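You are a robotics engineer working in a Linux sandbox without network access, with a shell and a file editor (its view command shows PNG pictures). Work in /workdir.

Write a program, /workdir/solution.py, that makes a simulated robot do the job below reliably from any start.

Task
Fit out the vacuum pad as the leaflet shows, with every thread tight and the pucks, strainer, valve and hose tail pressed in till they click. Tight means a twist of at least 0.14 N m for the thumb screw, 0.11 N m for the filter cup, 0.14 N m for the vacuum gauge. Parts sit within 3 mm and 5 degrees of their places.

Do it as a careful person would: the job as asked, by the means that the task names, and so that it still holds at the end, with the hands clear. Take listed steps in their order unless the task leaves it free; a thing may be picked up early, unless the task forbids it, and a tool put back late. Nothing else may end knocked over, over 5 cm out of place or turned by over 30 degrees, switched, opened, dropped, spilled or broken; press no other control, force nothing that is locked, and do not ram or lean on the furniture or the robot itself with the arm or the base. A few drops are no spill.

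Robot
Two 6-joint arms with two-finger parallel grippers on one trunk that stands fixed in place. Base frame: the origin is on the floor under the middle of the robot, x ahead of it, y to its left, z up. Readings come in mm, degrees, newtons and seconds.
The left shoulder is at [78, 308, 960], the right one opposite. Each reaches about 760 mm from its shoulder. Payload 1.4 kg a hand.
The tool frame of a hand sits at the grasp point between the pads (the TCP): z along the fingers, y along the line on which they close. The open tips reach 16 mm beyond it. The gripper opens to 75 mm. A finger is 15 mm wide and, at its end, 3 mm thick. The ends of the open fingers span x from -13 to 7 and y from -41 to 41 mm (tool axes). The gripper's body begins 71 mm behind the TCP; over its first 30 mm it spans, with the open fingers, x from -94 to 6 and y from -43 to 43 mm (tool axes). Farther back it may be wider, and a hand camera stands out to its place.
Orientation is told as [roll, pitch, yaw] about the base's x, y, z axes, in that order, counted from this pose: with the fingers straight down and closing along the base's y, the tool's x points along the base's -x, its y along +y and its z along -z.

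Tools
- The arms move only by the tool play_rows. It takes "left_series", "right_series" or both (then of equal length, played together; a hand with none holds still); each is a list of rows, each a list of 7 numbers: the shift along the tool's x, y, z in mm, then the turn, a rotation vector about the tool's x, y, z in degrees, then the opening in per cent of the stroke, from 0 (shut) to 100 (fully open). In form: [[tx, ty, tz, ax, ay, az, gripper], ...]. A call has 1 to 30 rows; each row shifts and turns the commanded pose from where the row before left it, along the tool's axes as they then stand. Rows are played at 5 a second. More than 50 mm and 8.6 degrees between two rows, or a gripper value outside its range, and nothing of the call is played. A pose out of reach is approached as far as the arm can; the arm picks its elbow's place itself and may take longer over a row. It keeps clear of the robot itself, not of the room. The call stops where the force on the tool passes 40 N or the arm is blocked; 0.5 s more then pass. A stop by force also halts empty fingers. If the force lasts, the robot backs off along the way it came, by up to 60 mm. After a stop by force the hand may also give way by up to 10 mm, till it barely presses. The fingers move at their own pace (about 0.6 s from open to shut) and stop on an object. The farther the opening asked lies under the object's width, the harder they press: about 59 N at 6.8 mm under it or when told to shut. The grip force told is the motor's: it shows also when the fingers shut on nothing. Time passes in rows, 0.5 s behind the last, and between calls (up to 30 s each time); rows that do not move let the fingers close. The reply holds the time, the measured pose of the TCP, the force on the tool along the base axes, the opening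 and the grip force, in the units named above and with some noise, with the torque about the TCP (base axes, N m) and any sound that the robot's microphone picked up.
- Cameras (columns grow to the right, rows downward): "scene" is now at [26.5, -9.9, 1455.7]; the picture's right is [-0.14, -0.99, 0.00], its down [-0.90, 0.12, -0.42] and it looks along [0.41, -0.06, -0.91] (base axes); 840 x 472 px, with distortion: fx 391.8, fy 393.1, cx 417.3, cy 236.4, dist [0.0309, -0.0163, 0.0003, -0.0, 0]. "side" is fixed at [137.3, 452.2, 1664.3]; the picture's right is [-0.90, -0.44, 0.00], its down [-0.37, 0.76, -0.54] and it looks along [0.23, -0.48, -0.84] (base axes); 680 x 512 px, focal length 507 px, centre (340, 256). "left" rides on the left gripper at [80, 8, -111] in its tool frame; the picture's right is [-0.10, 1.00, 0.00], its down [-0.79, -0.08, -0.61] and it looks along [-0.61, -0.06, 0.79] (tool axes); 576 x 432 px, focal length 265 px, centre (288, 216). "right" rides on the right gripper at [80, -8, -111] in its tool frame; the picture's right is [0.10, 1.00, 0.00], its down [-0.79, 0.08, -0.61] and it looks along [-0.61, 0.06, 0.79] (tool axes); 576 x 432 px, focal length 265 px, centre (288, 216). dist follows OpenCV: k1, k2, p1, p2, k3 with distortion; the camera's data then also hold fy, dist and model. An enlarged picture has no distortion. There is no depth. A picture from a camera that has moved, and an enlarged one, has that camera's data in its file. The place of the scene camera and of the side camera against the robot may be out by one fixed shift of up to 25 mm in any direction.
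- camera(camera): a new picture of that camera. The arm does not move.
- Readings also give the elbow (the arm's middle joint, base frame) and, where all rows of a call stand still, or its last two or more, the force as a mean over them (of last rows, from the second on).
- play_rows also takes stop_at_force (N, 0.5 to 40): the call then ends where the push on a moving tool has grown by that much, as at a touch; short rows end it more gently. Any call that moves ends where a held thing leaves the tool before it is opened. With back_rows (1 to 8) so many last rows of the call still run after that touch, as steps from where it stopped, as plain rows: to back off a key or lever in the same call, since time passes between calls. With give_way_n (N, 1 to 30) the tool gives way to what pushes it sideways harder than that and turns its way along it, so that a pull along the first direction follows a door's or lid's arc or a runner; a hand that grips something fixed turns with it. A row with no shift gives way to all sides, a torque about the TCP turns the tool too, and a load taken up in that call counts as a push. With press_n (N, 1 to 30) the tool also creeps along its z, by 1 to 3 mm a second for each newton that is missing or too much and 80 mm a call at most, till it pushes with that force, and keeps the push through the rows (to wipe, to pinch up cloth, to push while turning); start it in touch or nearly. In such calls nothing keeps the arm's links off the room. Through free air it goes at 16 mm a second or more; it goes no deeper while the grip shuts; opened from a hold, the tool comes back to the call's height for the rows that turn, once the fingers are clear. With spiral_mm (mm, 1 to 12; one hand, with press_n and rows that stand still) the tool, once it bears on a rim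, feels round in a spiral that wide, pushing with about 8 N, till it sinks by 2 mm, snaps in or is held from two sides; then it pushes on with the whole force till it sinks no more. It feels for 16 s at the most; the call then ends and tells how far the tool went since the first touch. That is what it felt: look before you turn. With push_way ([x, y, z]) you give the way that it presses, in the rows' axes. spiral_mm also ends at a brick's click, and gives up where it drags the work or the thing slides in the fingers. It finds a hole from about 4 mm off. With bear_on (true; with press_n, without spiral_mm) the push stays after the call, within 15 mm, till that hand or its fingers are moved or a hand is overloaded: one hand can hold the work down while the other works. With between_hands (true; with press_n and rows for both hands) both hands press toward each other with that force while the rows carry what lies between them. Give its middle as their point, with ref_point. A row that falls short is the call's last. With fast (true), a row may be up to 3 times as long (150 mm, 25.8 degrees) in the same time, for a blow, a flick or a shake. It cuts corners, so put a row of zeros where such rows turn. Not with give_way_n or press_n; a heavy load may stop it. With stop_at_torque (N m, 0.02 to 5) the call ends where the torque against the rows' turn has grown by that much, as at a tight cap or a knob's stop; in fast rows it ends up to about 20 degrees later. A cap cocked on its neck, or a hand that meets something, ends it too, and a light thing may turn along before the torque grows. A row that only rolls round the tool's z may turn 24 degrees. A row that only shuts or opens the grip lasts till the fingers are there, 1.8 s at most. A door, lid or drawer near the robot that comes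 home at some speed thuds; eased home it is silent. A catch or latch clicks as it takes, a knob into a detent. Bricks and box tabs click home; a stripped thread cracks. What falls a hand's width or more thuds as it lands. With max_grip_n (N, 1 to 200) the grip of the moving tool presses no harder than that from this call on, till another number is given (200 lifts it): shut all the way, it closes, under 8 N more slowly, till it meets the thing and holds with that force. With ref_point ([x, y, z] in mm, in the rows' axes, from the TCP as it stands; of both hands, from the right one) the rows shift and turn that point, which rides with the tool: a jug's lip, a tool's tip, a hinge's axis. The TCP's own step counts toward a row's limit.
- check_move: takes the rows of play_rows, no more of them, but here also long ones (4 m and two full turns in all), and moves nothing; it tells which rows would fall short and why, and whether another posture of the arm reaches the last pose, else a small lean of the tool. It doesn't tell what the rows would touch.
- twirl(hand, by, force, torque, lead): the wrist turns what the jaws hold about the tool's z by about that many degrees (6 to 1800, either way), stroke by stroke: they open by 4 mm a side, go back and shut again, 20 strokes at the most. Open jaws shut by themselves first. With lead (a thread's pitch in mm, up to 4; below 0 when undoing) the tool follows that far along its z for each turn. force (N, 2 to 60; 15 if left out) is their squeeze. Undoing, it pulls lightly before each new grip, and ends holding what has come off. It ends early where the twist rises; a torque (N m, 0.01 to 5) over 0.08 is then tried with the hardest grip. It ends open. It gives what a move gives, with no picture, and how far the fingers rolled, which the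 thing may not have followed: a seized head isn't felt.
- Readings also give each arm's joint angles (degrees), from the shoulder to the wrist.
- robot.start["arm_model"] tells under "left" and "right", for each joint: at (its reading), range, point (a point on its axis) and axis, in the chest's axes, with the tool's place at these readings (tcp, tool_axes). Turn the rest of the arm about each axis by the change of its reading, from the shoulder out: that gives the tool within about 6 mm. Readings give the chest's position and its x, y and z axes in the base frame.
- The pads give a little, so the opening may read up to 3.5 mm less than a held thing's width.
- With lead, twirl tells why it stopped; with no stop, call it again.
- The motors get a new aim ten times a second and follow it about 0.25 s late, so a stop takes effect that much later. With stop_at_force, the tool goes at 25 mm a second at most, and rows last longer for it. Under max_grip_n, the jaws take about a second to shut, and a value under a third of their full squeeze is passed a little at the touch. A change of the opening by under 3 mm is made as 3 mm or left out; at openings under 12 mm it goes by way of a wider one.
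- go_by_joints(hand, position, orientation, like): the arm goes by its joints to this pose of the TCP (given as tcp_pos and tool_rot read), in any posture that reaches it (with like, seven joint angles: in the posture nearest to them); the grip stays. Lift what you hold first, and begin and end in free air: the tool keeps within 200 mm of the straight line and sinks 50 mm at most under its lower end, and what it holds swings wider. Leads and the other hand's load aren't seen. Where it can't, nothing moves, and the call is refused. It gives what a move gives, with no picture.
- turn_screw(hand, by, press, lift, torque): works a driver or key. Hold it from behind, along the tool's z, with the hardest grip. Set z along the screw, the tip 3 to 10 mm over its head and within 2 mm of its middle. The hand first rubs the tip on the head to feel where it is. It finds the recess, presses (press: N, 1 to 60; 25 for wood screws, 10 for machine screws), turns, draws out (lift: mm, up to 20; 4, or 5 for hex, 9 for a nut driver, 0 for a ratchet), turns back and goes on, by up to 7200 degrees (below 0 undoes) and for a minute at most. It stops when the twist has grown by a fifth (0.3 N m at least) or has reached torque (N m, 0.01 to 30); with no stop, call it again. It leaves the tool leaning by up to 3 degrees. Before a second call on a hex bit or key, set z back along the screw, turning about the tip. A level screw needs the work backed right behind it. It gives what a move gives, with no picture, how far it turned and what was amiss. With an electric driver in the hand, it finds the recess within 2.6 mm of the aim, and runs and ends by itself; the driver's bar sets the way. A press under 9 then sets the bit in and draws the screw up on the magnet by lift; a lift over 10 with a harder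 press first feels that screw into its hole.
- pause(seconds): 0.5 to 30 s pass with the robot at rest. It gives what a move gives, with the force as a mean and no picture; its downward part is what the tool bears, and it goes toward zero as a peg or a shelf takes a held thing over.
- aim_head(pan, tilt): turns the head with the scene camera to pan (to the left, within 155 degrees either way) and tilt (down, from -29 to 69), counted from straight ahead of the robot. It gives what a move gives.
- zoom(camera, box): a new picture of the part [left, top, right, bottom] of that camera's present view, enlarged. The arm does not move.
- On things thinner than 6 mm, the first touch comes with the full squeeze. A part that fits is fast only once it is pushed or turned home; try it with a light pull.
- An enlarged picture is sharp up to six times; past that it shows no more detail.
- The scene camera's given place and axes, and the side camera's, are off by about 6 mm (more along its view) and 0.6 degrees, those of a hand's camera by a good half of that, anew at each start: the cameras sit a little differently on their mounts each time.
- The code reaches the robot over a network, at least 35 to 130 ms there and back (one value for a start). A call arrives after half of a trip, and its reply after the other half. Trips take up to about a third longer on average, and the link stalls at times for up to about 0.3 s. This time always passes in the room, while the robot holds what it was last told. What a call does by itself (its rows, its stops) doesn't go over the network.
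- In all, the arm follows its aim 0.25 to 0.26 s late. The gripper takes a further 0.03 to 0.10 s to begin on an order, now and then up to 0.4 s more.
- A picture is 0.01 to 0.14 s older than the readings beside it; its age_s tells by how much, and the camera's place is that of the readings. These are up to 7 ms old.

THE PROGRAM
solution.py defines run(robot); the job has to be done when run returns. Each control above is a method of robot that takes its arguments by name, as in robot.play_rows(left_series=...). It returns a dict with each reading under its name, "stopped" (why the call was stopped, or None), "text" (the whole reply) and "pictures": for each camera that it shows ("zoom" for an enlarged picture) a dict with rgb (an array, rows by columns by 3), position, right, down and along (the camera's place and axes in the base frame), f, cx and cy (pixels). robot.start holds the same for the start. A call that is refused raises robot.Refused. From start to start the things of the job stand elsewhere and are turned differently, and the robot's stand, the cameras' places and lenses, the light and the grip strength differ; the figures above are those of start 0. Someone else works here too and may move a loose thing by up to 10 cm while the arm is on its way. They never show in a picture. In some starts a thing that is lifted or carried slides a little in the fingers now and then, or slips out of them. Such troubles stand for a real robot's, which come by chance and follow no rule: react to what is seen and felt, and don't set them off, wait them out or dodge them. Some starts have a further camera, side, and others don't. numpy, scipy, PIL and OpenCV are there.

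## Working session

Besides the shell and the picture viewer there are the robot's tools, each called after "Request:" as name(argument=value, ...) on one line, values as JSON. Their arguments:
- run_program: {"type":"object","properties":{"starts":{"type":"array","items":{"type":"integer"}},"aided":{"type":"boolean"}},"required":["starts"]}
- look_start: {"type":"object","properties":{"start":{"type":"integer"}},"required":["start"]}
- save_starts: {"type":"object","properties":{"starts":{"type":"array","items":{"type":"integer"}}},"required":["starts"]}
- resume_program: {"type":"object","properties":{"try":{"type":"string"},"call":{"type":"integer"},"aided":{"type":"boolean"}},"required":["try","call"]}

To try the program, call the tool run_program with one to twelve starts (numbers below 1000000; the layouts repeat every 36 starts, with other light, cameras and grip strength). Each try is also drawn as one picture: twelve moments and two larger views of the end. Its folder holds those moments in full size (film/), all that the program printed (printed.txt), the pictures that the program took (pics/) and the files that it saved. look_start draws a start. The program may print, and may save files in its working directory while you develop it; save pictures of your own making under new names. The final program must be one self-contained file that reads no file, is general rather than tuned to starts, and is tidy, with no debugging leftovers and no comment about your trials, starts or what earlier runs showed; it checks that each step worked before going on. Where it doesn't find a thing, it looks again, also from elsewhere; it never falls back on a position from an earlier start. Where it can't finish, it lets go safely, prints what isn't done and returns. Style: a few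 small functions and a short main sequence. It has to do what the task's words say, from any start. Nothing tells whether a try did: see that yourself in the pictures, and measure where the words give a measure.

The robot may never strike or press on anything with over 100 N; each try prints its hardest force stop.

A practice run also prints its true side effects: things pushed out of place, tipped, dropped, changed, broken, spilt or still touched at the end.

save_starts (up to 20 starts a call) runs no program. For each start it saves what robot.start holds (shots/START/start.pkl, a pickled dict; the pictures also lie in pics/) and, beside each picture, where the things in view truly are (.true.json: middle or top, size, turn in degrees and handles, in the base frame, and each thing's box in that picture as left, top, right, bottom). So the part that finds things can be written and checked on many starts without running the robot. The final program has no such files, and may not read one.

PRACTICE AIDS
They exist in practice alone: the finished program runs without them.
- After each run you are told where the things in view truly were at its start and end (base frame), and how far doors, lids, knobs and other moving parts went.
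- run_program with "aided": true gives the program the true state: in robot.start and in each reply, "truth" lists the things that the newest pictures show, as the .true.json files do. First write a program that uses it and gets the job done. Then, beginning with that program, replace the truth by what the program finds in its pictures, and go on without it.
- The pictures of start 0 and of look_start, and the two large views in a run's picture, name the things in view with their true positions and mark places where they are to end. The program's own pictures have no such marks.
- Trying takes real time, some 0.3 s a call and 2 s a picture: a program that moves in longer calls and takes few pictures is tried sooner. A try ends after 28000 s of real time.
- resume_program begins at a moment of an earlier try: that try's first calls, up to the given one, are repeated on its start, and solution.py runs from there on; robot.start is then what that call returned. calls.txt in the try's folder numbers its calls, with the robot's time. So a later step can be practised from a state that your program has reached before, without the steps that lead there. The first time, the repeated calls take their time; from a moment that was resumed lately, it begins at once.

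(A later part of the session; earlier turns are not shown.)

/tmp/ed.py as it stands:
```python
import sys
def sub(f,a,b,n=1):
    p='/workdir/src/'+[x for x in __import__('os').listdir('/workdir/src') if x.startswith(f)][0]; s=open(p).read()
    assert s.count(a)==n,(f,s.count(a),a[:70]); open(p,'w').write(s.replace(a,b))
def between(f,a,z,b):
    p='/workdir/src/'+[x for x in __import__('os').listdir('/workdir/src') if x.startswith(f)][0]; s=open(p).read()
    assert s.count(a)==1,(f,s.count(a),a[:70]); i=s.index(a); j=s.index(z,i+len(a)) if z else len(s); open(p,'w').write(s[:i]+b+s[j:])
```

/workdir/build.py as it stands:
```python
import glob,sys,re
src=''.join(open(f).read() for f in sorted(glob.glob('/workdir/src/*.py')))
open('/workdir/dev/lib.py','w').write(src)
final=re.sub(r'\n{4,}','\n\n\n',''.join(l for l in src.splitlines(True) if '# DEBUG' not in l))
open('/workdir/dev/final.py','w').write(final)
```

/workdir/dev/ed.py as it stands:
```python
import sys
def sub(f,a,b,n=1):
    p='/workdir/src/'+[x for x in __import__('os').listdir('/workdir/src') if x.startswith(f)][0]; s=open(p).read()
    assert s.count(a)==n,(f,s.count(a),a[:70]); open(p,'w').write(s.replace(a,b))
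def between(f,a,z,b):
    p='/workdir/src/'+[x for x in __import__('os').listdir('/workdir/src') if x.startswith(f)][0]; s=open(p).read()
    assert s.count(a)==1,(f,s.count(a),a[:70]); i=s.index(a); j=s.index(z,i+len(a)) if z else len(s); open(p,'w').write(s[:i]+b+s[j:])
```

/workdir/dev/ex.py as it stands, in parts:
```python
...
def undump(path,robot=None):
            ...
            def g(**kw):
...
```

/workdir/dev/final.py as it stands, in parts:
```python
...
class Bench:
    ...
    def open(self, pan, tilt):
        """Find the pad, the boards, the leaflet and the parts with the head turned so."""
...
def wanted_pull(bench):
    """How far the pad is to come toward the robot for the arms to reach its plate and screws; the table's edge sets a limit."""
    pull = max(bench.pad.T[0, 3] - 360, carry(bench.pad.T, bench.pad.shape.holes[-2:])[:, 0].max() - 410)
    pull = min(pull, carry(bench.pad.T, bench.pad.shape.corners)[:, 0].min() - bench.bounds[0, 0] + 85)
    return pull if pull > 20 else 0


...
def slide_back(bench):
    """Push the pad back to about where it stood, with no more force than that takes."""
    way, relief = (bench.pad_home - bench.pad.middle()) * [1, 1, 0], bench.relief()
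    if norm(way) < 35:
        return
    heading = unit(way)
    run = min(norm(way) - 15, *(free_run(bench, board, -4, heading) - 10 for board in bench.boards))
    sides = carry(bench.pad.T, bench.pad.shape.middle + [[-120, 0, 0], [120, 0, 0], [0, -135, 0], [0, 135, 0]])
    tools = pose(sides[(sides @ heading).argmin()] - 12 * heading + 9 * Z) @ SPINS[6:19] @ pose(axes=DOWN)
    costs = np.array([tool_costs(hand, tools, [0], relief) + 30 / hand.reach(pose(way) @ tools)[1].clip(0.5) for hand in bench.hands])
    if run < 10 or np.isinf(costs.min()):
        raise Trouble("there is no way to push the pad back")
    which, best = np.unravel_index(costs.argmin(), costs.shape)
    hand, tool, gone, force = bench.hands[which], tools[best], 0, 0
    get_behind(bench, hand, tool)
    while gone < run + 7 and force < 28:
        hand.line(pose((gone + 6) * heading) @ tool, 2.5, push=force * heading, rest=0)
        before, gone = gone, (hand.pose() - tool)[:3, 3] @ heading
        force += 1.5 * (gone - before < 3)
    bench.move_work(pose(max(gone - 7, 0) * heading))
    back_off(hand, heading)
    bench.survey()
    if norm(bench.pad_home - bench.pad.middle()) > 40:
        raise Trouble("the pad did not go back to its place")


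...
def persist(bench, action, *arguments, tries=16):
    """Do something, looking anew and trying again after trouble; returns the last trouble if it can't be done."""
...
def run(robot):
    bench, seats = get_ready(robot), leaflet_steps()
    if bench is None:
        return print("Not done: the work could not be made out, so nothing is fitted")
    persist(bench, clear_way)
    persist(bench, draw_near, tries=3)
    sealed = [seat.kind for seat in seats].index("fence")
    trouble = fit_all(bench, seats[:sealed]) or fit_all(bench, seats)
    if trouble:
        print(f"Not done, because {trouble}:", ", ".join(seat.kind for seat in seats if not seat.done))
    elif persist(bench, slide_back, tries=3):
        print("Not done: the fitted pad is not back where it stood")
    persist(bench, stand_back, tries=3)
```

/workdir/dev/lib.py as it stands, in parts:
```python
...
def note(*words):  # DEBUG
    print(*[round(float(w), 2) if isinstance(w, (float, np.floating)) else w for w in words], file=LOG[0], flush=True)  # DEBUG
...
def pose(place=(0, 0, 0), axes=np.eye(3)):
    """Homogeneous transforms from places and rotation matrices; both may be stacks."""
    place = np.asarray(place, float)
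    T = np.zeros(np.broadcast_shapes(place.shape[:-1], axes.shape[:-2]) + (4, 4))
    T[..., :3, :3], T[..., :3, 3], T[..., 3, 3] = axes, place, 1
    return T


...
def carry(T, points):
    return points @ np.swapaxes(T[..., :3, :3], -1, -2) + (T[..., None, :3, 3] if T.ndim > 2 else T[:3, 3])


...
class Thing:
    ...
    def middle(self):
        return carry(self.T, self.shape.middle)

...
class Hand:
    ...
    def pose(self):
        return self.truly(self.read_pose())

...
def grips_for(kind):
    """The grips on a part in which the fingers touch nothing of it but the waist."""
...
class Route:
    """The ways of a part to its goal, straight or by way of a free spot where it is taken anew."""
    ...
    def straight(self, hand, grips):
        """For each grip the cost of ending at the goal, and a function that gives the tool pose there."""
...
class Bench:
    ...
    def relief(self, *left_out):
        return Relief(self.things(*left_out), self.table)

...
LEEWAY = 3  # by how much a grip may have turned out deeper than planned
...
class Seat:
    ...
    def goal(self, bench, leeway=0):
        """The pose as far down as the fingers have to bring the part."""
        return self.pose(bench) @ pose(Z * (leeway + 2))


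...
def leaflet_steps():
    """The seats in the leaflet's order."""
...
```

```bash
cd /workdir; grep -n -i "pad" src/b_shapes.py | head -30; cat dev/ex.py | head -120; ls runs | tail -30
```

```text
118:    "pad": Shape([PLATE, box("wood", (-106, 134), (-183, 87), (-37, -17))],
210:                if thing.kind == "pad":
import sys,time,os,traceback,copy; sys.path.insert(0,'/workdir/dev')
import lib
from lib import *
from dbg import *
np.set_printoptions(precision=1,suppress=True,linewidth=200)
def start_no(): return int(os.getcwd().split('start')[-1].split('_')[0])
NS=[0]
def slim(v):
    v=copy.copy(v); v.rgb=v.rgb.astype(np.float16); return v
def true_note(kind):
    t=TRUTH[0]
    if not t: return
    t=t['things'] if isinstance(t,dict) else t
    pad=[x for x in t if x['name']=='vacuum pad']
    if not pad: return
    P=pose(pad[0]['centre'])@turn(Z,pad[0]['yaw']+90)@pose([-14,48,19])
    for x in t:
        p=carry(inv(P),np.array(x['centre']))
        if all(w in x['name'] for w in kind.split()) and abs(p[0]-14)<125 and abs(p[1]+48)<140: note('   TRUE',kind,p,x['yaw']-pad[0]['yaw'],x['tilt'])
def _shot(label,view,things,others=(),crop=None,thing=None,head=None):
    if label=='measure' and things[-1].kind!='puck': true_note(things[-1].kind)
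    NS[0]+=1; os.makedirs('sh',exist_ok=True); name='sh/%03d_%s'%(NS[0],label.replace(' ','_')); note('   #%d'%NS[0],label)
    cv2.imwrite(name+'.jpg',overlay(view,things,others,crop=crop,up=1 if crop is None else 400)[...,::-1])
    if label!='survey': pickle.dump(dict(view=slim(view),things=[(t.kind,t.T) for t in things],others=[(t.kind,t.T,[k for k in FINGERS if FINGERS[k] is t.shape]) for t in others],thing=thing and (thing.kind,thing.T)),open(name+'.pkl','wb'))
def load_shot(f):
    d=pickle.load(open(f,'rb')); v=d['view']; v.rgb=v.rgb.astype(np.float32)
    return v,[Thing(*t) for t in d['things']],[Thing(k,T,FINGERS[w[0]] if w else None) for k,T,w in d['others']],d['thing'] and Thing(*d['thing'])
def safe(f):
    def run(robot):
        LOG[0]=open('log.txt','w'); SHOT[0]=_shot; t0=time.process_time()
        try: f(Log(robot,False))
        except Exception as e:
            m=('ERR',repr(e),[(x.lineno,x.name) for x in traceback.extract_tb(e.__traceback__)[1:]]); print(*m); note(*m)
        print('cpu',round(time.process_time()-t0))
    return run
def dump(b,path):
    R=b.link.robot; b.link.robot=None; vs=b.view,b.overview; b.view,b.overview=map(slim,vs)
    pickle.dump(b,open(path,'wb')); b.link.robot=R; b.view,b.overview=vs
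    if R: note('checkpoint',path,'call',R.n)
def undump(path,robot=None):
    b=pickle.load(open(path,'rb'))
    for v in b.view,b.overview: v.rgb=v.rgb.astype(np.float32)
    for t in b.things(): t.shape=SHAPES[t.kind]
    b.__dict__.setdefault('doubted',[]); b.failures=b.misses=0; b.bounds=b.centre+[[40-TABLE_EDGE,-520,-99],[300,520,99]]
    for t in b.things(): t.__dict__.setdefault('threaded',False)
    b.link.robot=robot
    if robot and 'left_tcp_pos' in robot.start: b.link.reply=robot.start
    return b
def begin(robot):
    b=get_ready(robot); shot('survey',b.view,b.things(b.leaflet)); return b
def prepare(b):
    note('===== clear'); r=persist(b,clear_way); note('===== draw'); print('prep',r,persist(b,draw_near,tries=3),round(b.link.reply['time']),end='; ')
def jobs(b,which=None,tries=6,stop=False):
    if not hasattr(b,'seats'): b.seats=leaflet_steps()
    for k,seat in enumerate(b.seats):
        if which is not None and k not in which: continue
        t=b.link.reply['time']; note('=====',k,seat.kind,t); r=persist(b,fit_part,seat,tries=tries); print(k,seat.kind[:5],'FAIL %s'%r if r else 'ok',b.failures or '',round(b.link.reply['time']-t),end='; ')
        if r and (stop or k==0): return
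def grab(b,kind,key=lambda t:t.middle()[0]):
    t=b.link.reply['time']; note('===== grab',kind,t)
    r=persist(b,lambda b: clear_away(b,[max((x for x in b.loose if x.kind==kind),key=key)]),tries=6); print('grab',kind,r or 'ok',b.failures,round(b.link.reply['time']-t),end='; ')
def whole(b,seats=None):
    b.seats=seats=seats or leaflet_steps()
    r=fit_all(b,seats[:12]) or fit_all(b,seats)
    print('RESULT',r,[s.kind for s in seats if not s.done],round(b.link.reply['time']),end='; ')
    persist(b,stand_back,tries=3)
def watch(log,names=('peck_in','let_go','poke','lift')):
    """after the calls made by these functions, look whether strips or pad have jumped"""
    last=[None]; inner=log.r
    class W:
        start=inner.start; Refused=inner.Refused
        def __getattr__(s,n):
            def f(**k):
                r=getattr(inner,n)(**k)
                st=[(x.name,x.lineno) for x in traceback.extract_stack() if x.filename.endswith('lib.py')]
                if log.on and (n=='go_by_joints' or n=='play_rows' and any(a in names for a,_ in st)):
                    t=inner.camera(camera='scene')['truth']; t=t['things'] if isinstance(t,dict) else t
                    now=np.array([[*x['centre'],x['tilt']] for x in t if 'strip' in x['name'] or x['name']=='vacuum pad'],float)
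                    if last[0] is not None and now.shape==last[0].shape and abs(now-last[0]).max()>1.5:
                        note('JOLT',r['time'],st[-6:-2],(now-last[0]).astype(int).tolist(),r['right_ft_force'])
                    last[0]=now
                return r
            return f
    log.r=W(); log.on=False

def strips_truth(b,label):
    t=b.link.robot.camera(camera='scene')['truth']; t=t['things'] if isinstance(t,dict) else t
    pad=[x for x in t if x['name']=='vacuum pad'][0]; P=pose(pad['centre'])@turn(Z,pad['yaw']+90)@pose([-14,48,19])
    out=[(carry(inv(P),np.array(x['centre'])).round(0).tolist(),x['tilt']) for x in t if 'strip' in x['name']]
    note('TRUTH',label,out); print(label,[o[0][2] for o in out],end='; ')
def nudge(b,seat,way,dist):
    place=seat.pose(b); hand,tools=fingertip(b,carry(place,np.array([[20,-11*way,3.5],[20,(dist-9)*way,3.5]])),b.relief(seat.thing),10)
    b.use(hand); hand.travel(pose(35*Z)@tools[0],b.relief(),0); hand.settle(tools[0]); hand.line(tools[1],2,rest=2); note('nudged',hand.reading('ft_force')); hand.line(pose(40*Z)@hand.pose(),5); hand.grip(50)
def spill(b,seat,where):
    thing=seat.thing; b.fitted.remove(thing); b.loose.append(thing)
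    try:
        hand=take(b,thing,b.route(seat.kind,seat.goal(b),thing))
        hand.line(b.pad.T@where@inv(b.pad.T)@hover(hand.source,45),10); hand.line(b.pad.T@where@inv(b.pad.T)@hover(hand.source,17),10); let_go(hand)
    finally:
        if thing in b.loose: b.loose.remove(thing)
        b.fitted.append(thing); thing.T=seat.pose(b)
def sabotage(b,label,f,*a):
    note('===== sabotage',label); t=b.link.reply['time']
    try: f(b,*a)
    except Trouble as e: print('sab failed',e,end='; '); note('sab failed',e); b.upset=True
    persist(b,stand_back,tries=2); strips_truth(b,label); r=fit_all(b,b.seats); persist(b,stand_back,tries=2); strips_truth(b,'-> %s %d'%(r,b.link.reply['time']-t))
def wedge(b,seat,roll):
    thing=seat.thing; b.fitted.remove(thing); b.loose.append(thing)
    try:
        hand=take(b,thing,b.route(seat.kind,seat.goal(b),thing))
        place=seat.pose(b); spin=min(HALF_TURNS,key=lambda S:norm(gap(place@S,thing.T)[3:]))
        at=lambda z: place@pose([0,-0.5*np.sign(roll),z])@turn(X,roll)@spin@inv(hand.hold)
        hand.line(at(25),10,4); hand.settle(at(8)); hand.line(at(3),1.5,push=-3*Z,rest=2); let_go(hand)
    finally:
        if thing in b.loose: b.loose.remove(thing)
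        b.fitted.append(thing); thing.T=seat.pose(b)
def sab(b,seats,label,f,*a):
    note('===== sabotage',label); t=b.link.reply['time']
    try: f(b,*a)
    except Trouble as e: print('sab failed',e,end='; '); note('sab failed',e); b.upset=True
068_start34
068_start35
068_start36
068_start37
069_start36
069_start37
070_start34
070_start36
071_start38
071_start39
071_start40
071_start41
072_start38
072_start41
073_start34
073_start36
073_start37
073_start38
074_start37
074_start38
075_start37
075_start38
076_start42
076_start43
076_start44
076_start45
077_start1
077_start35
077_start42
077_start43
```

```bash
cd /workdir; grep -h "^drag\|drag " runs/06[1-9]*/printed.txt runs/07*/printed.txt 2>/dev/null | head -40; ls runs/076_start42; ls shots | head -50
```

```text
calls.txt
film
film.png
pics
printed.txt
solution.py
0
1
10
11
12
13
14
15
16
17
18
19
2
20
21
22
23
3
4
5
6
7
8
9
```

```bash
cd /workdir; cat src/f_plan.py; sed -n 183,226p src/h_skills.py
```

```text
# ---------------------------------------------------------------- choosing grasps

HOVER = 45  # how far above a grasp the hand arrives and leaves
RESTAGE = 10  # the cost of setting a part down to take it anew, on the scale of the costs below
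ROOM_COSTS = np.array([np.inf, 9, 5, 2.5, 1, 0])
SPINS, HALF_TURNS = turn(Z, np.arange(0, 360, 15)), turn(np.vstack([np.zeros(3), Z, X, Y]), 180)
ROUND = {  # heights and widths at which the fingers may close on the round parts, the best first
    "puck": [(4, 20), (-6, 6)], "strainer": [(4, 19), (-5, 11)], "screw": [(26, 22), (8, 13)], "gauge": [(21, 42)],
    "hose tail": [(7, 15), (25, 8.4)], "valve": [(23, 20), (8, 16)], "cartridge": [(17, 18)], "cup": [(28, 36)],
}
Grasp = collections.namedtuple("Grasp", "cost effort hand tool width opening")
Push = collections.namedtuple("Push", "cost hand tool shift")
Grips = collections.namedtuple("Grips", "T width cost")  # tool poses in a part's frame


def symmetries(kind):
    if kind == "cartridge":
        return np.vstack([SPINS, SPINS @ about(12 * Z, turn(X, 180))])
    return SPINS if kind in ROUND else HALF_TURNS[:{"manifold": 1, "fence": 2}.get(kind, 4)]


def waists(kind):
    """Where the fingers may close on a part: a frame whose y is their way, the width, a cost, the pitches about y."""
    shape, around, above = SHAPES[kind], np.arange(-180, 180, 10), np.arange(-50, 51, 10)
    if kind in ROUND:
        return ([(pose(height * Z), width, rank, around) for rank, (height, width) in enumerate(ROUND[kind])]
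                + [(T, np.ptp(shape.corners[:, 2]), 5, [90]) for T in pose(shape.middle) @ turn(X, [90, -90])])
    if kind == "manifold":
        return [(pose([x, 0, 18]) @ T, 36, abs(x) / 15, above) for x in (-32, -20, 18, 30) for T in HALF_TURNS[:2]]
    if kind == "fence":
        return [(pose([x, 0, 27]), 16, abs(x) / 20, above) for x in range(-50, 51, 25)]
    places = shape.radius * np.array([-0.6, -0.3, 0, 0.3, 0.6])
    return [(pose(x * X) @ turn(X, roll) @ pose(height * Z), width, abs(x) / 15, above)
            for x in places for roll, width, height in ((0, 12, 3.5), (90, 13, 5.5))]


@functools.cache
def grips_for(kind):
    """The grips on a part in which the fingers touch nothing of it but the waist."""
    found, profile = [], np.array(FINGER[::-1]).T
    for (frame, width, cost, pitches), (depth, risk), aside in itertools.product(
            waists(kind), ((2, 3), (4, 1), (7, 0.2), (11, 0)), (-3, 0, 3)):
        for T in frame @ turn(Y, pitches) @ pose(axes=DOWN) @ pose([aside, 0, depth - 16]):
            x, y, z = carry(inv(T), SHAPES[kind].skin).T
            if not ((z < 18) & (x < 8) & (x > np.interp(z, *profile[:2]) - 2) & (abs(y) > width / 2 + 0.5)).any():
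                found.append((T, width, cost + risk + abs(aside) / 3))
    return Grips(*map(np.array, zip(*found)))


def hover(tools, height=HOVER):
    """Tool poses drawn back upward in the plane of the fingers."""
    across = tools[..., :3, 1]
    return pose(height * unit(Z - across * across[..., 2:])) @ tools


def tool_costs(hand, tools, widths, relief):
    """How awkward each tool pose is with the fingers at these widths; infinite where it can't be taken."""
    margin = np.minimum(hand.reach(tools)[1], hand.reach(hover(tools))[1] + 2)
    points, fine = hand_skin(*widths), np.flatnonzero(margin > 1)
    fine = fine[relief.room(tools[fine], points[ConvexHull(points).vertices[::2]]) > 0]
    costs = np.full(len(tools), np.inf)
    costs[fine] = ROOM_COSTS[relief.room(tools[fine], points)] + 14 / (margin[fine] + 1)
    for setback in hand.setbacks:
        costs[fine] += 4 * np.exp(-(norm(tools[fine, :3, 3] - setback[:3, 3], axis=1) / 60) ** 2
                                  - (norm(tools[fine, :3, :3] - setback[:3, :3], axis=(1, 2)) / 0.6) ** 2)
    return costs + (angle_between(tools[:, :3, 2], -Z) / 25) ** 2


def ways(hand, kind, grips, places, relief, slack, slant=0.36):
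    """For each place of a part and each grip, the cost and the tool pose of the best way to have it there.

    The fingers open by slack, and their way may be out of level by slant."""
    held = symmetries(kind)[:, None] @ grips.T
    rise = np.tensordot(places[:, 2, :3], held[..., :3, 1:3], (1, 2))
    place, spin, grip = np.nonzero((abs(rise[..., 0]) < slant) & (rise[..., 1] < -0.3) & np.isfinite(grips.cost))
    costs = np.full(rise.shape[:3], np.inf)
    for width in np.unique(grips.width[grip]):
        index = tuple(column[grips.width[grip] == width] for column in (place, spin, grip))
        tools = places[index[0]] @ held[index[1:]]
        costs[index] = tool_costs(hand, tools, (width, width + slack), relief) + 8 * abs(tools[:, 2, 1])
    return costs.min(1), lambda place, grip: places[place] @ held[costs[place, :, grip].argmin(), grip]


def squared(thing):
    """A part's pose as level fingers will have it; they roll a strip onto its nearest face."""
    roll = np.degrees(np.arctan2(*thing.T[2, 1:3]))
    return thing.T @ turn(X, (45 - (roll + 45) % 90) * ("strip" in thing.kind))


def levelled(thing):
    """The same, and a round part is spun about its axis until its y is level."""
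    if thing.kind not in ROUND:
        return squared(thing)
    x, y, z = thing.T[:3, 2]
    return pose(thing.T[:3, 3]) @ turn(Z, np.degrees(np.arctan2(y, x))) @ turn(Y, np.degrees(np.arccos(min(z, 1))))


def lay_downs(kind):
    """Ways to set a part down: its attitude as the fingers open, the one it comes to rest in, and how far that is."""
    if "strip" in kind:
        return [(turn(X, roll), turn(X, rest), abs(roll - rest)) for roll, rest in ((0, 0), (30, 0), (-30, 0), (90, 90))]
    if kind not in ROUND:
        return [(np.eye(4), np.eye(4), 0)]
    rests = PARTS[kind].rests + [0] * (kind in ("cartridge", "cup"))
    return [(turn(Y, tilt), turn(Y, rest), abs(tilt - rest)) for rest in rests for tilt in {0, rest, rest + 12}]


TIP_SIDES = np.array([side for z, half, back in ((14, 3.3, -8), (7, 4.3, -14), (-6, 6.1, -26)) for side in (
    ([0, 0.99, 0.14], [0, half, z]), ([0, -0.99, 0.14], [0, -half, z]), (X, [6, 0, z]), ([-0.73, 0, 0.68], [back, 0, z]))])


def behind(thing, heading, random, count=2500):
    """Tool poses with a side of the shut fingers just behind a part, to push it along the heading, and how ill each does."""
    attitudes = turn(random.normal(0, 38, (count, 3)) * [1, 1, 0]) @ turn(Z, random.uniform(0, 360, count)) @ pose(axes=DOWN)
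    normals, spots = np.moveaxis(TIP_SIDES[random.integers(len(TIP_SIDES), size=count)], 1, 0)
    x, y, z = carry(attitudes, normals[:, None])[:, 0].T
    askew = random.uniform(-20, 20, count)
    attitudes = turn(Z, np.degrees(np.arctan2(heading[1], heading[0]) - np.arctan2(y, x)) + askew) @ attitudes
    points = carry(thing.T, thing.shape.skin) - thing.middle()
    points = points[abs(points @ np.cross(Z, heading)) < 6]
    ahead = carry(attitudes, normals[:, None])[:, 0] @ points.T
    weights = np.exp(ahead.min(1, keepdims=True) - ahead)
    touch = thing.middle() + weights @ points / weights.sum(1, keepdims=True)
    fine = (z < 0.2) & (z > -0.93) & (attitudes[:, 2, 2] < -0.25)
    return (pose(touch - 7 * heading) @ attitudes @ pose(-spots))[fine], (4 * z ** 2 + (askew / 15) ** 2 + (spots[:, 2] > 10))[fine]


class Route:
    """The ways of a part to its goal, straight or by way of a free spot where it is taken anew."""

    def __init__(self, hands, kind, goal, relief, spots):
        self.hands, self.kind, self.goal, self.relief, self.spots = hands, kind, goal, relief, spots

    def straight(self, hand, grips):
        """For each grip the cost of ending at the goal, and a function that gives the tool pose there."""
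        if self.goal is None:
            return np.full(len(grips.T), np.inf), None
        costs, tool = ways(hand, self.kind, grips, self.goal[None], self.relief, 7, 0.1)
        slant = angle_between(grips.T[:, :3, 2], -Z)
        grazing = angle_between(grips.T[:, :3, :3] @ hand.mount[:3, 3], Z) * (self.kind not in ("cartridge", "long strip", "short strip"))
        costs = costs[0] + (np.minimum(slant, 180 - slant) / 22) ** 2 + (np.maximum(grazing - 60, 0) / 12) ** 2
        return costs, lambda grip: tool(0, grip)

    def stops(self):
        """Poses in which the part may be set down, those it then rests in, and the cost of going on from there."""
        shape, grips, downs, rests, costs = SHAPES[self.kind], grips_for(self.kind), [], [], []
        moves = (pose(self.spots)[:, None] @ turn(Z, np.arange(0, 360, 30))).reshape(-1, 4, 4)
        for *attitude, fall in lay_downs(self.kind):
            down, rest = (moves @ pose(-carry(T, shape.middle) * [1, 1, 0] - carry(T, shape.corners)[:, 2].min() * Z) @ T
                          for T in attitude)
            ground = self.relief.under(carry(rest, shape.skin)) - moves[:, None, 2, 3:]
            flat = (ground[..., -1].max(1) < 2) & ((ground[..., 0] > -2).mean(1) > 0.8)
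            clearance = 1 + fall / 10 * ("strip" in self.kind)
            downs.append(pose(clearance * Z) @ down[flat]), rests.append(rest[flat]), costs.append(np.full(flat.sum(), fall / 6))
        downs, rests, costs = map(np.concatenate, (downs, rests, costs))
        unique, index = np.unique(rests.round(3), axis=0, return_inverse=True)
        onward = 3 * RESTAGE + angle_between(unique[:, :3, 2], Z) / 8 + norm(abs(unique[:, :2, 3]) - [370, 300], axis=1) / 40
        for hand in self.hands:
            ending = grips.cost + self.straight(hand, grips)[0]
            best = np.argsort(ending)[:90]
            wanted = Grips(grips.T[best], grips.width[best], ending[best])
            onward = np.minimum(onward, (ways(hand, self.kind, wanted, unique, self.relief, 12)[0] + wanted.cost).min(1))
        return downs, rests, RESTAGE + costs + onward[index.ravel()]

    def by_stop(self, hand, grips):
        """For each grip the cost of the way by a stop, and a function that gives the tool pose and the rest there."""
        downs, rests, onward = self.stops
        costs, tool = ways(hand, self.kind, grips, downs, self.relief, 7, 0.9 if "strip" in self.kind else 0.36)
        costs = costs + onward[:, None]
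        return costs.min(0, initial=np.inf), lambda grip: (tool(costs[:, grip].argmin(), grip), rests[costs[:, grip].argmin()])

    def grasp(self, thing, relief, random):
        """The best way to take a part up: its cost, the hand, the tool pose, the width and the opening; or None."""
        grips, place, starts = grips_for(self.kind), levelled(thing)[None], []
        for hand, slack in itertools.product(self.hands, (16, 7)):
            costs, tool = ways(hand, self.kind, grips, place, relief, slack)
            starts.append((hand, slack, costs[0] + grips.cost + 20 / slack + random.uniform(0, 0.6, len(grips.T)), tool))
        onward = {hand: self.straight(hand, grips)[0] for hand in self.hands}
        least = {hand: np.min([costs for other, _, costs, _ in starts if other is hand], 0) for hand in self.hands}
        direct = min((least[hand] + onward[hand]).min() for hand in self.hands)
        for hand in self.hands:
            if least[hand].min() + RESTAGE + 8 < direct:
                best = np.argsort(least[hand] + 100 * np.maximum(least[hand] - least[hand].min() - 14, 0))[:120]
                wanted = Grips(grips.T[best], grips.width[best], least[hand][best])
                onward[hand][best] = np.minimum(onward[hand][best], self.by_stop(hand, wanted)[0])
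        hand, slack, costs, tool = min(starts, key=lambda start: (start[2] + onward[start[0]]).min())
        grip = (costs + onward[hand]).argmin()
        cost, width = costs[grip] + onward[hand][grip], grips.width[grip]
        return Grasp(cost, costs[grip], hand, tool(0, grip), width, width + slack) if np.isfinite(cost) else None

    def prospects(self, thing, shifts):
        """Roughly what it would cost to take a part, were it moved by each of the shifts."""
        grips = grips_for(self.kind)
        some = Grips(*(column[::len(grips.T) // 130 + 1] for column in grips))
        places = pose(shifts) @ levelled(thing)
        costs = [40 + abs(norm((thing.middle() + shifts - arm_base(hand.side))[:, :2], axis=1) - 370) / 4 for hand in self.hands]
        for hand in self.hands:
            onward = some.cost + np.minimum(self.straight(hand, some)[0], RESTAGE)
            costs.append((ways(hand, self.kind, some, places, self.relief, 16)[0] + onward).min(1))
        return np.min(costs, 0)

    def push(self, thing, relief, bounds, random):
        """The best way to shove a part over level ground, within bounds, to where it is easier to take; or None."""
        points, middle = carry(thing.T, thing.shape.skin), thing.middle()
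        shifts = SPINS[:, None, :3, 0] * np.arange(5, 221, 5)[:, None]
        free = self.relief.depth(points + shifts[:, :, None]).max(-1) < max(self.relief.depth(points).max(), 0) + 1.5
        free &= abs(self.relief.under(middle + shifts)[..., 0] - self.relief.under(middle)[0]) < 7
        free &= ((middle + shifts >= np.minimum(bounds[0], middle)) & (middle + shifts <= np.maximum(bounds[1], middle))).all(-1)
        shifts, free = shifts[:, 3::4], free.cumprod(1)[:, 3::4] > 0
        hopes, best = np.full(free.shape, np.inf), Push(np.inf, None, None, None)
        hopes[free] = self.prospects(thing, shifts[free]) + norm(shifts[free], axis=1) / 30
        for k in np.argsort(hopes.min(1)):
            if hopes[k].min() + 1 > best.cost:
                break
            tools, flaws = behind(thing, unit(shifts[k, 0]), random)
            for hand in self.hands:
                costs = tool_costs(hand, tools, [0], relief)
                for shift, hope in zip(shifts[k, free[k]], hopes[k]):
                    fine = np.isfinite(costs)
                    costs[fine] = np.maximum(costs[fine], tool_costs(hand, pose(shift) @ tools[fine], [0], self.relief))
                    pick = (costs + flaws).argmin()
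                    if hope + (costs + flaws)[pick] / 2 < best.cost:
                        best = Push(hope + (costs + flaws)[pick] / 2, hand, tools[pick], shift)
        return best if best.hand else None



class Seat:
    """Where a part belongs on its host, the height at which it meets its opening, and how it is put and made fast."""

    def __init__(self, kind, host, place, entry, put, fasten, yaw=0):
        self.kind, self.host, self.T = kind, host, pose(place) @ turn(Z, yaw)
        self.entry, self.put, self.fasten = entry, put, fasten
        self.ready = {"screw": 8, "cup": 10, "fence": 20}.get(kind, entry - 1.5 if entry else 5)  # the most that it stands up once put
        self.thing, self.done, self.redo = None, False, False

    def pose(self, bench):
        return bench.host(self.host).T @ self.T

    def goal(self, bench, leeway=0):
        """The pose as far down as the fingers have to bring the part."""
        return self.pose(bench) @ pose(Z * (leeway + 2))


def take_aim(bench, hand, seat):
    bench.sight_work(hand, seat.host, seat.pose(bench)[:3, 3], max(80, SHAPES[seat.kind].radius + 20))


def arrive(bench, hand, seat, start):
    """Carry the held part to a start pose (in the seat's frame) and take aim there.

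    Returns a function that gives the tool pose for any such pose, and one that tells the part's present one."""
    def tool_at(T):
        return seat.pose(bench) @ T @ spin @ inv(hand.hold)

    for _ in range(3):
        goal, hold = seat.goal(bench, LEEWAY), hand.hold
        costs, tool = bench.route(seat.kind, goal).straight(hand, one_grip(hand))
        if np.isinf(costs[0]):
            raise Trouble(f"the {seat.kind} lies badly in the fingers")
        spin = inv(goal) @ tool(0) @ hand.hold
        note("arrive", seat.kind, costs[0], "tilt", angle_between(tool(0)[:3, 2], -Z))  # DEBUG
        hand.travel(pose(22 * Z) @ tool_at(start), bench.relief())
        hand.line(tool_at(start))
        take_aim(bench, hand, seat)
        if norm(gap(hold, hand.hold)[3:]) < 8:
            break
    return tool_at, lambda: gap(seat.pose(bench), hand.pose() @ hand.hold @ inv(spin))
```

```bash
cd /workdir; cat > dev/lim.py <<'E'
import sys; sys.path.insert(0,'/workdir/dev')
from ex import *
k=int(sys.argv[1])
b=undump(f'/workdir/dev/ck/b{k}.pkl') if os.path.exists(f'/workdir/dev/ck/b{k}.pkl') else undump(f'/workdir/dev/ck/b{k}')
for h in b.hands: h.setbacks=[]; h.held=None
want=max(b.pad.T[0,3]-360, carry(b.pad.T,b.pad.shape.holes[-2:])[:,0].max()-410)
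room=carry(b.pad.T,b.pad.shape.corners)[:,0].min()-b.bounds[0,0]
yaw=np.degrees(np.arctan2(b.pad.T[1,0],b.pad.T[0,0]))
out='%2d yaw %4.0f mid %3.0f centre %3.0f want %3.0f room85 %3.0f'%(k,yaw,b.pad.middle()[0],b.centre[0],want,room+85)
if want>room+73:
  T0=b.pad.T.copy(); b.loose=[]
  for lim in 85,73:
    b.fitted=[]; b.pad.T=pose(-min(want,room+lim)*X)@T0; cs=[]
    for s in leaflet_steps():
        r=Route(b.hands,s.kind,s.goal(b,LEEWAY),b.relief(),np.zeros((0,3))); g=grips_for(s.kind)
        cs.append(min((r.straight(h,g)[0]+g.cost).min() for h in b.hands))
        b.fitted.append(Thing(s.kind,s.pose(b)))
    out+='\n    %d: mid %3.0f '%(lim,b.pad.middle()[0])+' '.join('%4.1f'%c for c in cs)
print(out)
E
ls dev/ck | head -50; nproc; (for k in $(seq 0 23); do echo $k; done | OMP_NUM_THREADS=1 xargs -P 4 -n1 python3 dev/lim.py) 2>&1 | tail -80
```

```text
b0.pkl
b1.pkl
b10.pkl
b11.pkl
b12.pkl
b13.pkl
b14.pkl
b15.pkl
b16.pkl
b17.pkl
b18.pkl
b19.pkl
b2.pkl
b20.pkl
b21.pkl
b22.pkl
b23.pkl
b3.pkl
b4.pkl
b5.pkl
b6.pkl
b7.pkl
b8.pkl
b9.pkl
c4.pkl
d0.pkl
d1.pkl
d10.pkl
d11.pkl
d12.pkl
d13.pkl
d14.pkl
d15.pkl
d2.pkl
d3.pkl
d4.pkl
d5.pkl
d6.pkl
d7.pkl
d8.pkl
d9.pkl
e34.pkl
e36.pkl
e37.pkl
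e38.pkl
e41.pkl
e8.pkl
hr.pkl
p0.pkl
p1.pkl
2
 0 yaw    1 mid 482 centre 472 want 107 room85 132
 4 yaw   -0 mid 461 centre 461 want  87 room85 125
 5 yaw   -1 mid 438 centre 438 want  65 room85 123
 3 yaw    0 mid 514 centre 514 want 139 room85 125
    85: mid 389  1.8  0.4  0.3  0.7  0.7  0.6  0.6  0.6  0.6  0.7  2.1  0.6  4.0  0.4  0.4  0.4  0.7  0.5
    73: mid 401  1.9  0.4  0.3  0.7  0.8  0.6  0.6  0.7  0.7  0.7  2.5  0.6  4.1  0.4  0.4  0.5  0.9  0.6
 1 yaw    0 mid 513 centre 514 want 139 room85 124
    85: mid 390  1.9  0.5  0.4  0.5  0.5  0.5  0.5  0.5  0.5  0.6  0.6  0.5  0.6  0.4  0.4  0.4  0.5  0.6
    73: mid 402  1.9  0.6  0.4  0.5  0.6  0.5  0.5  0.5  0.5  0.6  0.6  0.5  0.7  0.4  0.4  0.4  0.5  0.7
 2 yaw    3 mid 483 centre 493 want 107 room85 110
    85: mid 376  1.7  0.3  0.3  0.6  0.6  0.5  0.5  0.6  0.6  0.6  1.1  0.6  1.4  0.5  0.3  0.4  0.6  0.4
    73: mid 386  1.8  0.3  0.3  0.6  0.6  0.6  0.5  0.6  0.6  0.6  1.1  0.6  1.9  0.5  0.3  0.4  0.6  0.4
 7 yaw   -2 mid 458 centre 427 want  86 room85 152
 8 yaw    0 mid 425 centre 425 want  51 room85 125
 9 yaw   -0 mid 374 centre 374 want   0 room85 125
12 yaw    0 mid 417 centre 417 want  43 room85 124
 6 yaw    1 mid 521 centre 528 want 146 room85 116
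    85: mid 404  1.8  0.4  0.3  0.7  0.6  0.6  0.6  0.6  0.7  0.6  1.4  0.6  2.7  0.6  0.4  0.4  1.1  0.5
    73: mid 416  1.8  0.4  0.3  0.8  0.7  0.6  0.6  0.6  0.8  0.6  1.7  0.6  2.5  0.6  0.4  0.4  1.1  0.6
13 yaw    5 mid 406 centre 380 want  30 room85 140
10 yaw  -94 mid 539 centre 516 want 228 room85 125
    85: mid 414  1.8  0.3  0.4  0.9  0.6  1.5  0.8  0.8  3.3  0.7  0.9  2.3  0.5  0.6  0.4  0.4  0.5  0.4
    73: mid 426  1.8  0.3  0.4  0.9  0.6  1.7  0.9  0.9  3.1  0.7  1.0  2.5  0.6  0.7  0.5  0.4  0.5  0.4
11 yaw   -0 mid 503 centre 499 want 130 room85 128
    85: mid 375  1.8  0.4  0.3  0.6  0.6  0.5  0.6  0.6  0.6  0.6  0.7  0.5  1.0  0.6  0.4  0.4  0.4  0.5
    73: mid 387  1.8  0.4  0.3  0.6  0.6  0.5  0.6  0.6  0.6  0.6  0.8  0.5  1.2  0.6  0.4  0.4  0.4  0.5
17 yaw   -0 mid 451 centre 451 want  77 room85 125
14 yaw    0 mid 491 centre 491 want 116 room85 124
    85: mid 374  1.7  0.3  0.3  0.6  0.6  0.6  0.5  0.6  0.6  0.6  1.1  0.6  1.8  0.3  0.3  0.4  0.5  0.4
    73: mid 379  1.7  0.3  0.3  0.6  0.6  0.6  0.5  0.6  0.6  0.6  1.2  0.6  2.2  0.3  0.3  0.4  0.5  0.4
15 yaw    0 mid 490 centre 490 want 116 room85 125
    85: mid 374  1.8  0.4  0.3  0.6  0.7  0.5  0.6  0.6  0.6  0.7  1.1  0.6  1.6  0.6  0.4  0.4  0.5  0.5
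    73: mid 378  1.8  0.4  0.3  0.6  0.7  0.5  0.6  0.6  0.6  0.7  1.1  0.6  1.8  0.6  0.4  0.5  0.5  0.6
19 yaw    0 mid 473 centre 473 want  99 room85 125
20 yaw    3 mid 412 centre 425 want  35 room85 105
21 yaw   -0 mid 437 centre 437 want  63 room85 124
22 yaw   -1 mid 439 centre 441 want  66 room85 120
23 yaw    2 mid 411 centre 414 want  35 room85 117
18 yaw   -3 mid 454 centre 483 want  83 room85  90
    85: mid 371  1.7  0.3  0.3  0.6  0.6  0.6  0.5  0.6  0.7  0.6  0.8  0.5  1.1  0.5  0.3  0.4  1.0  0.4
    73: mid 377  1.7  0.3  0.3  0.6  0.6  0.6  0.5  0.6  0.7  0.6  0.8  0.5  1.1  0.6  0.4  0.4  1.0  0.4
16 yaw   -1 mid 506 centre 519 want 133 room85 111
    85: mid 395  1.9  0.4  0.4  0.6  0.7  0.5  0.6  0.6  0.6  0.8  1.1  0.6  1.7  0.6  0.4  0.5  0.5  0.7
    73: mid 407  2.0  0.5  0.4  0.6  0.7  0.5  0.6  0.6  0.6  0.9  1.2  0.6  1.9  0.6  0.5  0.5  0.5  1.0
```

```bash
cd /workdir/dev; cat > p84.py <<'E'
from ed import *
sub('h',"bench.bounds[0, 0] + 85)","bench.bounds[0, 0] + 73)")
sub('h',"while gone < run + 7 and force < 28:","while gone < run + 7 and force < 24:")
sub('i',"persist(bench, slide_back, tries=3)","persist(bench, slide_back, tries=2)")
E
python3 p84.py; cd ..; python3 build.py; grep -n "WEIGHTS" src/*.py | head -3; diff dev/final_076.py dev/final.py; grep -c "DEBUG\|note(" dev/final.py
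```

```text
src/b_shapes.py:168:WEIGHTS = {"manifold": 4.6}  # newtons
src/e_arm.py:164:        weight = WEIGHTS.get(self.held.kind, 0) if self.held else 0
src/h_skills.py:31:        hand.line(pose(distance * heading) @ push.tool, 3, push=0.5 * WEIGHTS.get(thing.kind, 0) * heading, rest=0)
1322,1323c1322
<         self.homes = [board.T for board in self.boards]
<         self.centre = np.mean(self.homes, 0)[:3, 3]
---
>         self.centre, self.pad_home = np.mean([board.T[:3, 3] for board in self.boards], 0), self.pad.middle()
1564a1564,1576
> def get_behind(bench, hand, tool):
>     """Come down on a pose with the fingers shut."""
>     bench.use(hand)
>     hand.travel(pose(HOVER * Z) @ tool, bench.relief(), 0)
>     hand.line(pose(14 * Z) @ tool)
>     hand.settle(tool, 2.5)
> 
> 
> def back_off(hand, heading):
>     hand.line(pose(-4 * heading) @ hand.pose(), 4, rest=0)
>     hand.line(pose(HOVER * Z) @ hand.pose(), 10)
> 
> 
1568,1571c1580
<     bench.use(hand)
<     hand.travel(pose(HOVER * Z) @ push.tool, bench.relief(), 0)
<     hand.line(pose(14 * Z) @ push.tool)
<     hand.settle(push.tool, 2.5)
---
>     get_behind(bench, hand, push.tool)
1578,1579c1587
<     hand.line(pose(-4 * heading) @ hand.pose(), 4, rest=0)
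<     hand.line(pose(HOVER * Z) @ hand.pose(), 10)
---
>     back_off(hand, heading)
2069,2070c2077,2078
< def free_run(bench, thing, margin):
<     """How far the pad may be drawn toward the robot before it comes within a margin (mm) of a loose part."""
---
> def free_run(bench, thing, margin, heading=-X):
>     """How far the pad may be slid, by default toward the robot, before it comes within a margin (mm) of a thing."""
2072c2080
<     points = carry(inv(bench.pad.T), carry(thing.T, thing.shape.skin) + runs[:, None, None] * X) - bench.pad.shape.middle
---
>     points = carry(inv(bench.pad.T), carry(thing.T, thing.shape.skin) - runs[:, None, None] * heading) - bench.pad.shape.middle
2080c2088
<     pull = min(pull, carry(bench.pad.T, bench.pad.shape.corners)[:, 0].min() - bench.bounds[0, 0] + 85)
---
>     pull = min(pull, carry(bench.pad.T, bench.pad.shape.corners)[:, 0].min() - bench.bounds[0, 0] + 73)
2122a2131,2156
> def slide_back(bench):
>     """Push the pad back to about where it stood, with no more force than that takes."""
>     way, relief = (bench.pad_home - bench.pad.middle()) * [1, 1, 0], bench.relief()
>     if norm(way) < 35:
>         return
>     heading = unit(way)
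>     run = min(norm(way) - 15, *(free_run(bench, board, -4, heading) - 10 for board in bench.boards))
>     sides = carry(bench.pad.T, bench.pad.shape.middle + [[-120, 0, 0], [120, 0, 0], [0, -135, 0], [0, 135, 0]])
>     tools = pose(sides[(sides @ heading).argmin()] - 12 * heading + 9 * Z) @ SPINS[6:19] @ pose(axes=DOWN)
>     costs = np.array([tool_costs(hand, tools, [0], relief) + 30 / hand.reach(pose(way) @ tools)[1].clip(0.5) for hand in bench.hands])
>     if run < 10 or np.isinf(costs.min()):
>         raise Trouble("there is no way to push the pad back")
>     which, best = np.unravel_index(costs.argmin(), costs.shape)
>     hand, tool, gone, force = bench.hands[which], tools[best], 0, 0
>     get_behind(bench, hand, tool)
>     while gone < run + 7 and force < 24:
>         hand.line(pose((gone + 6) * heading) @ tool, 2.5, push=force * heading, rest=0)
>         before, gone = gone, (hand.pose() - tool)[:3, 3] @ heading
>         force += 1.5 * (gone - before < 3)
>     bench.move_work(pose(max(gone - 7, 0) * heading))
>     back_off(hand, heading)
>     bench.survey()
>     if norm(bench.pad_home - bench.pad.middle()) > 40:
>         raise Trouble("the pad did not go back to its place")
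> 
> 
2246a2281,2282
>     elif persist(bench, slide_back, tries=2):
>         print("Not done: the fitted pad is not back where it stood")
0
```

```bash
cd /workdir; cp dev/final.py solution.py; cp dev/final.py dev/final_078.py; rm -rf dev/src_078; cp -r src dev/src_078; python3 -c "import ast;ast.parse(open('solution.py').read())"; wc solution.py; df -h /workdir | tail -1
```

```text
  2283  15369 120076 solution.py
/dev/vda        252G   13G   70G  15% /
```

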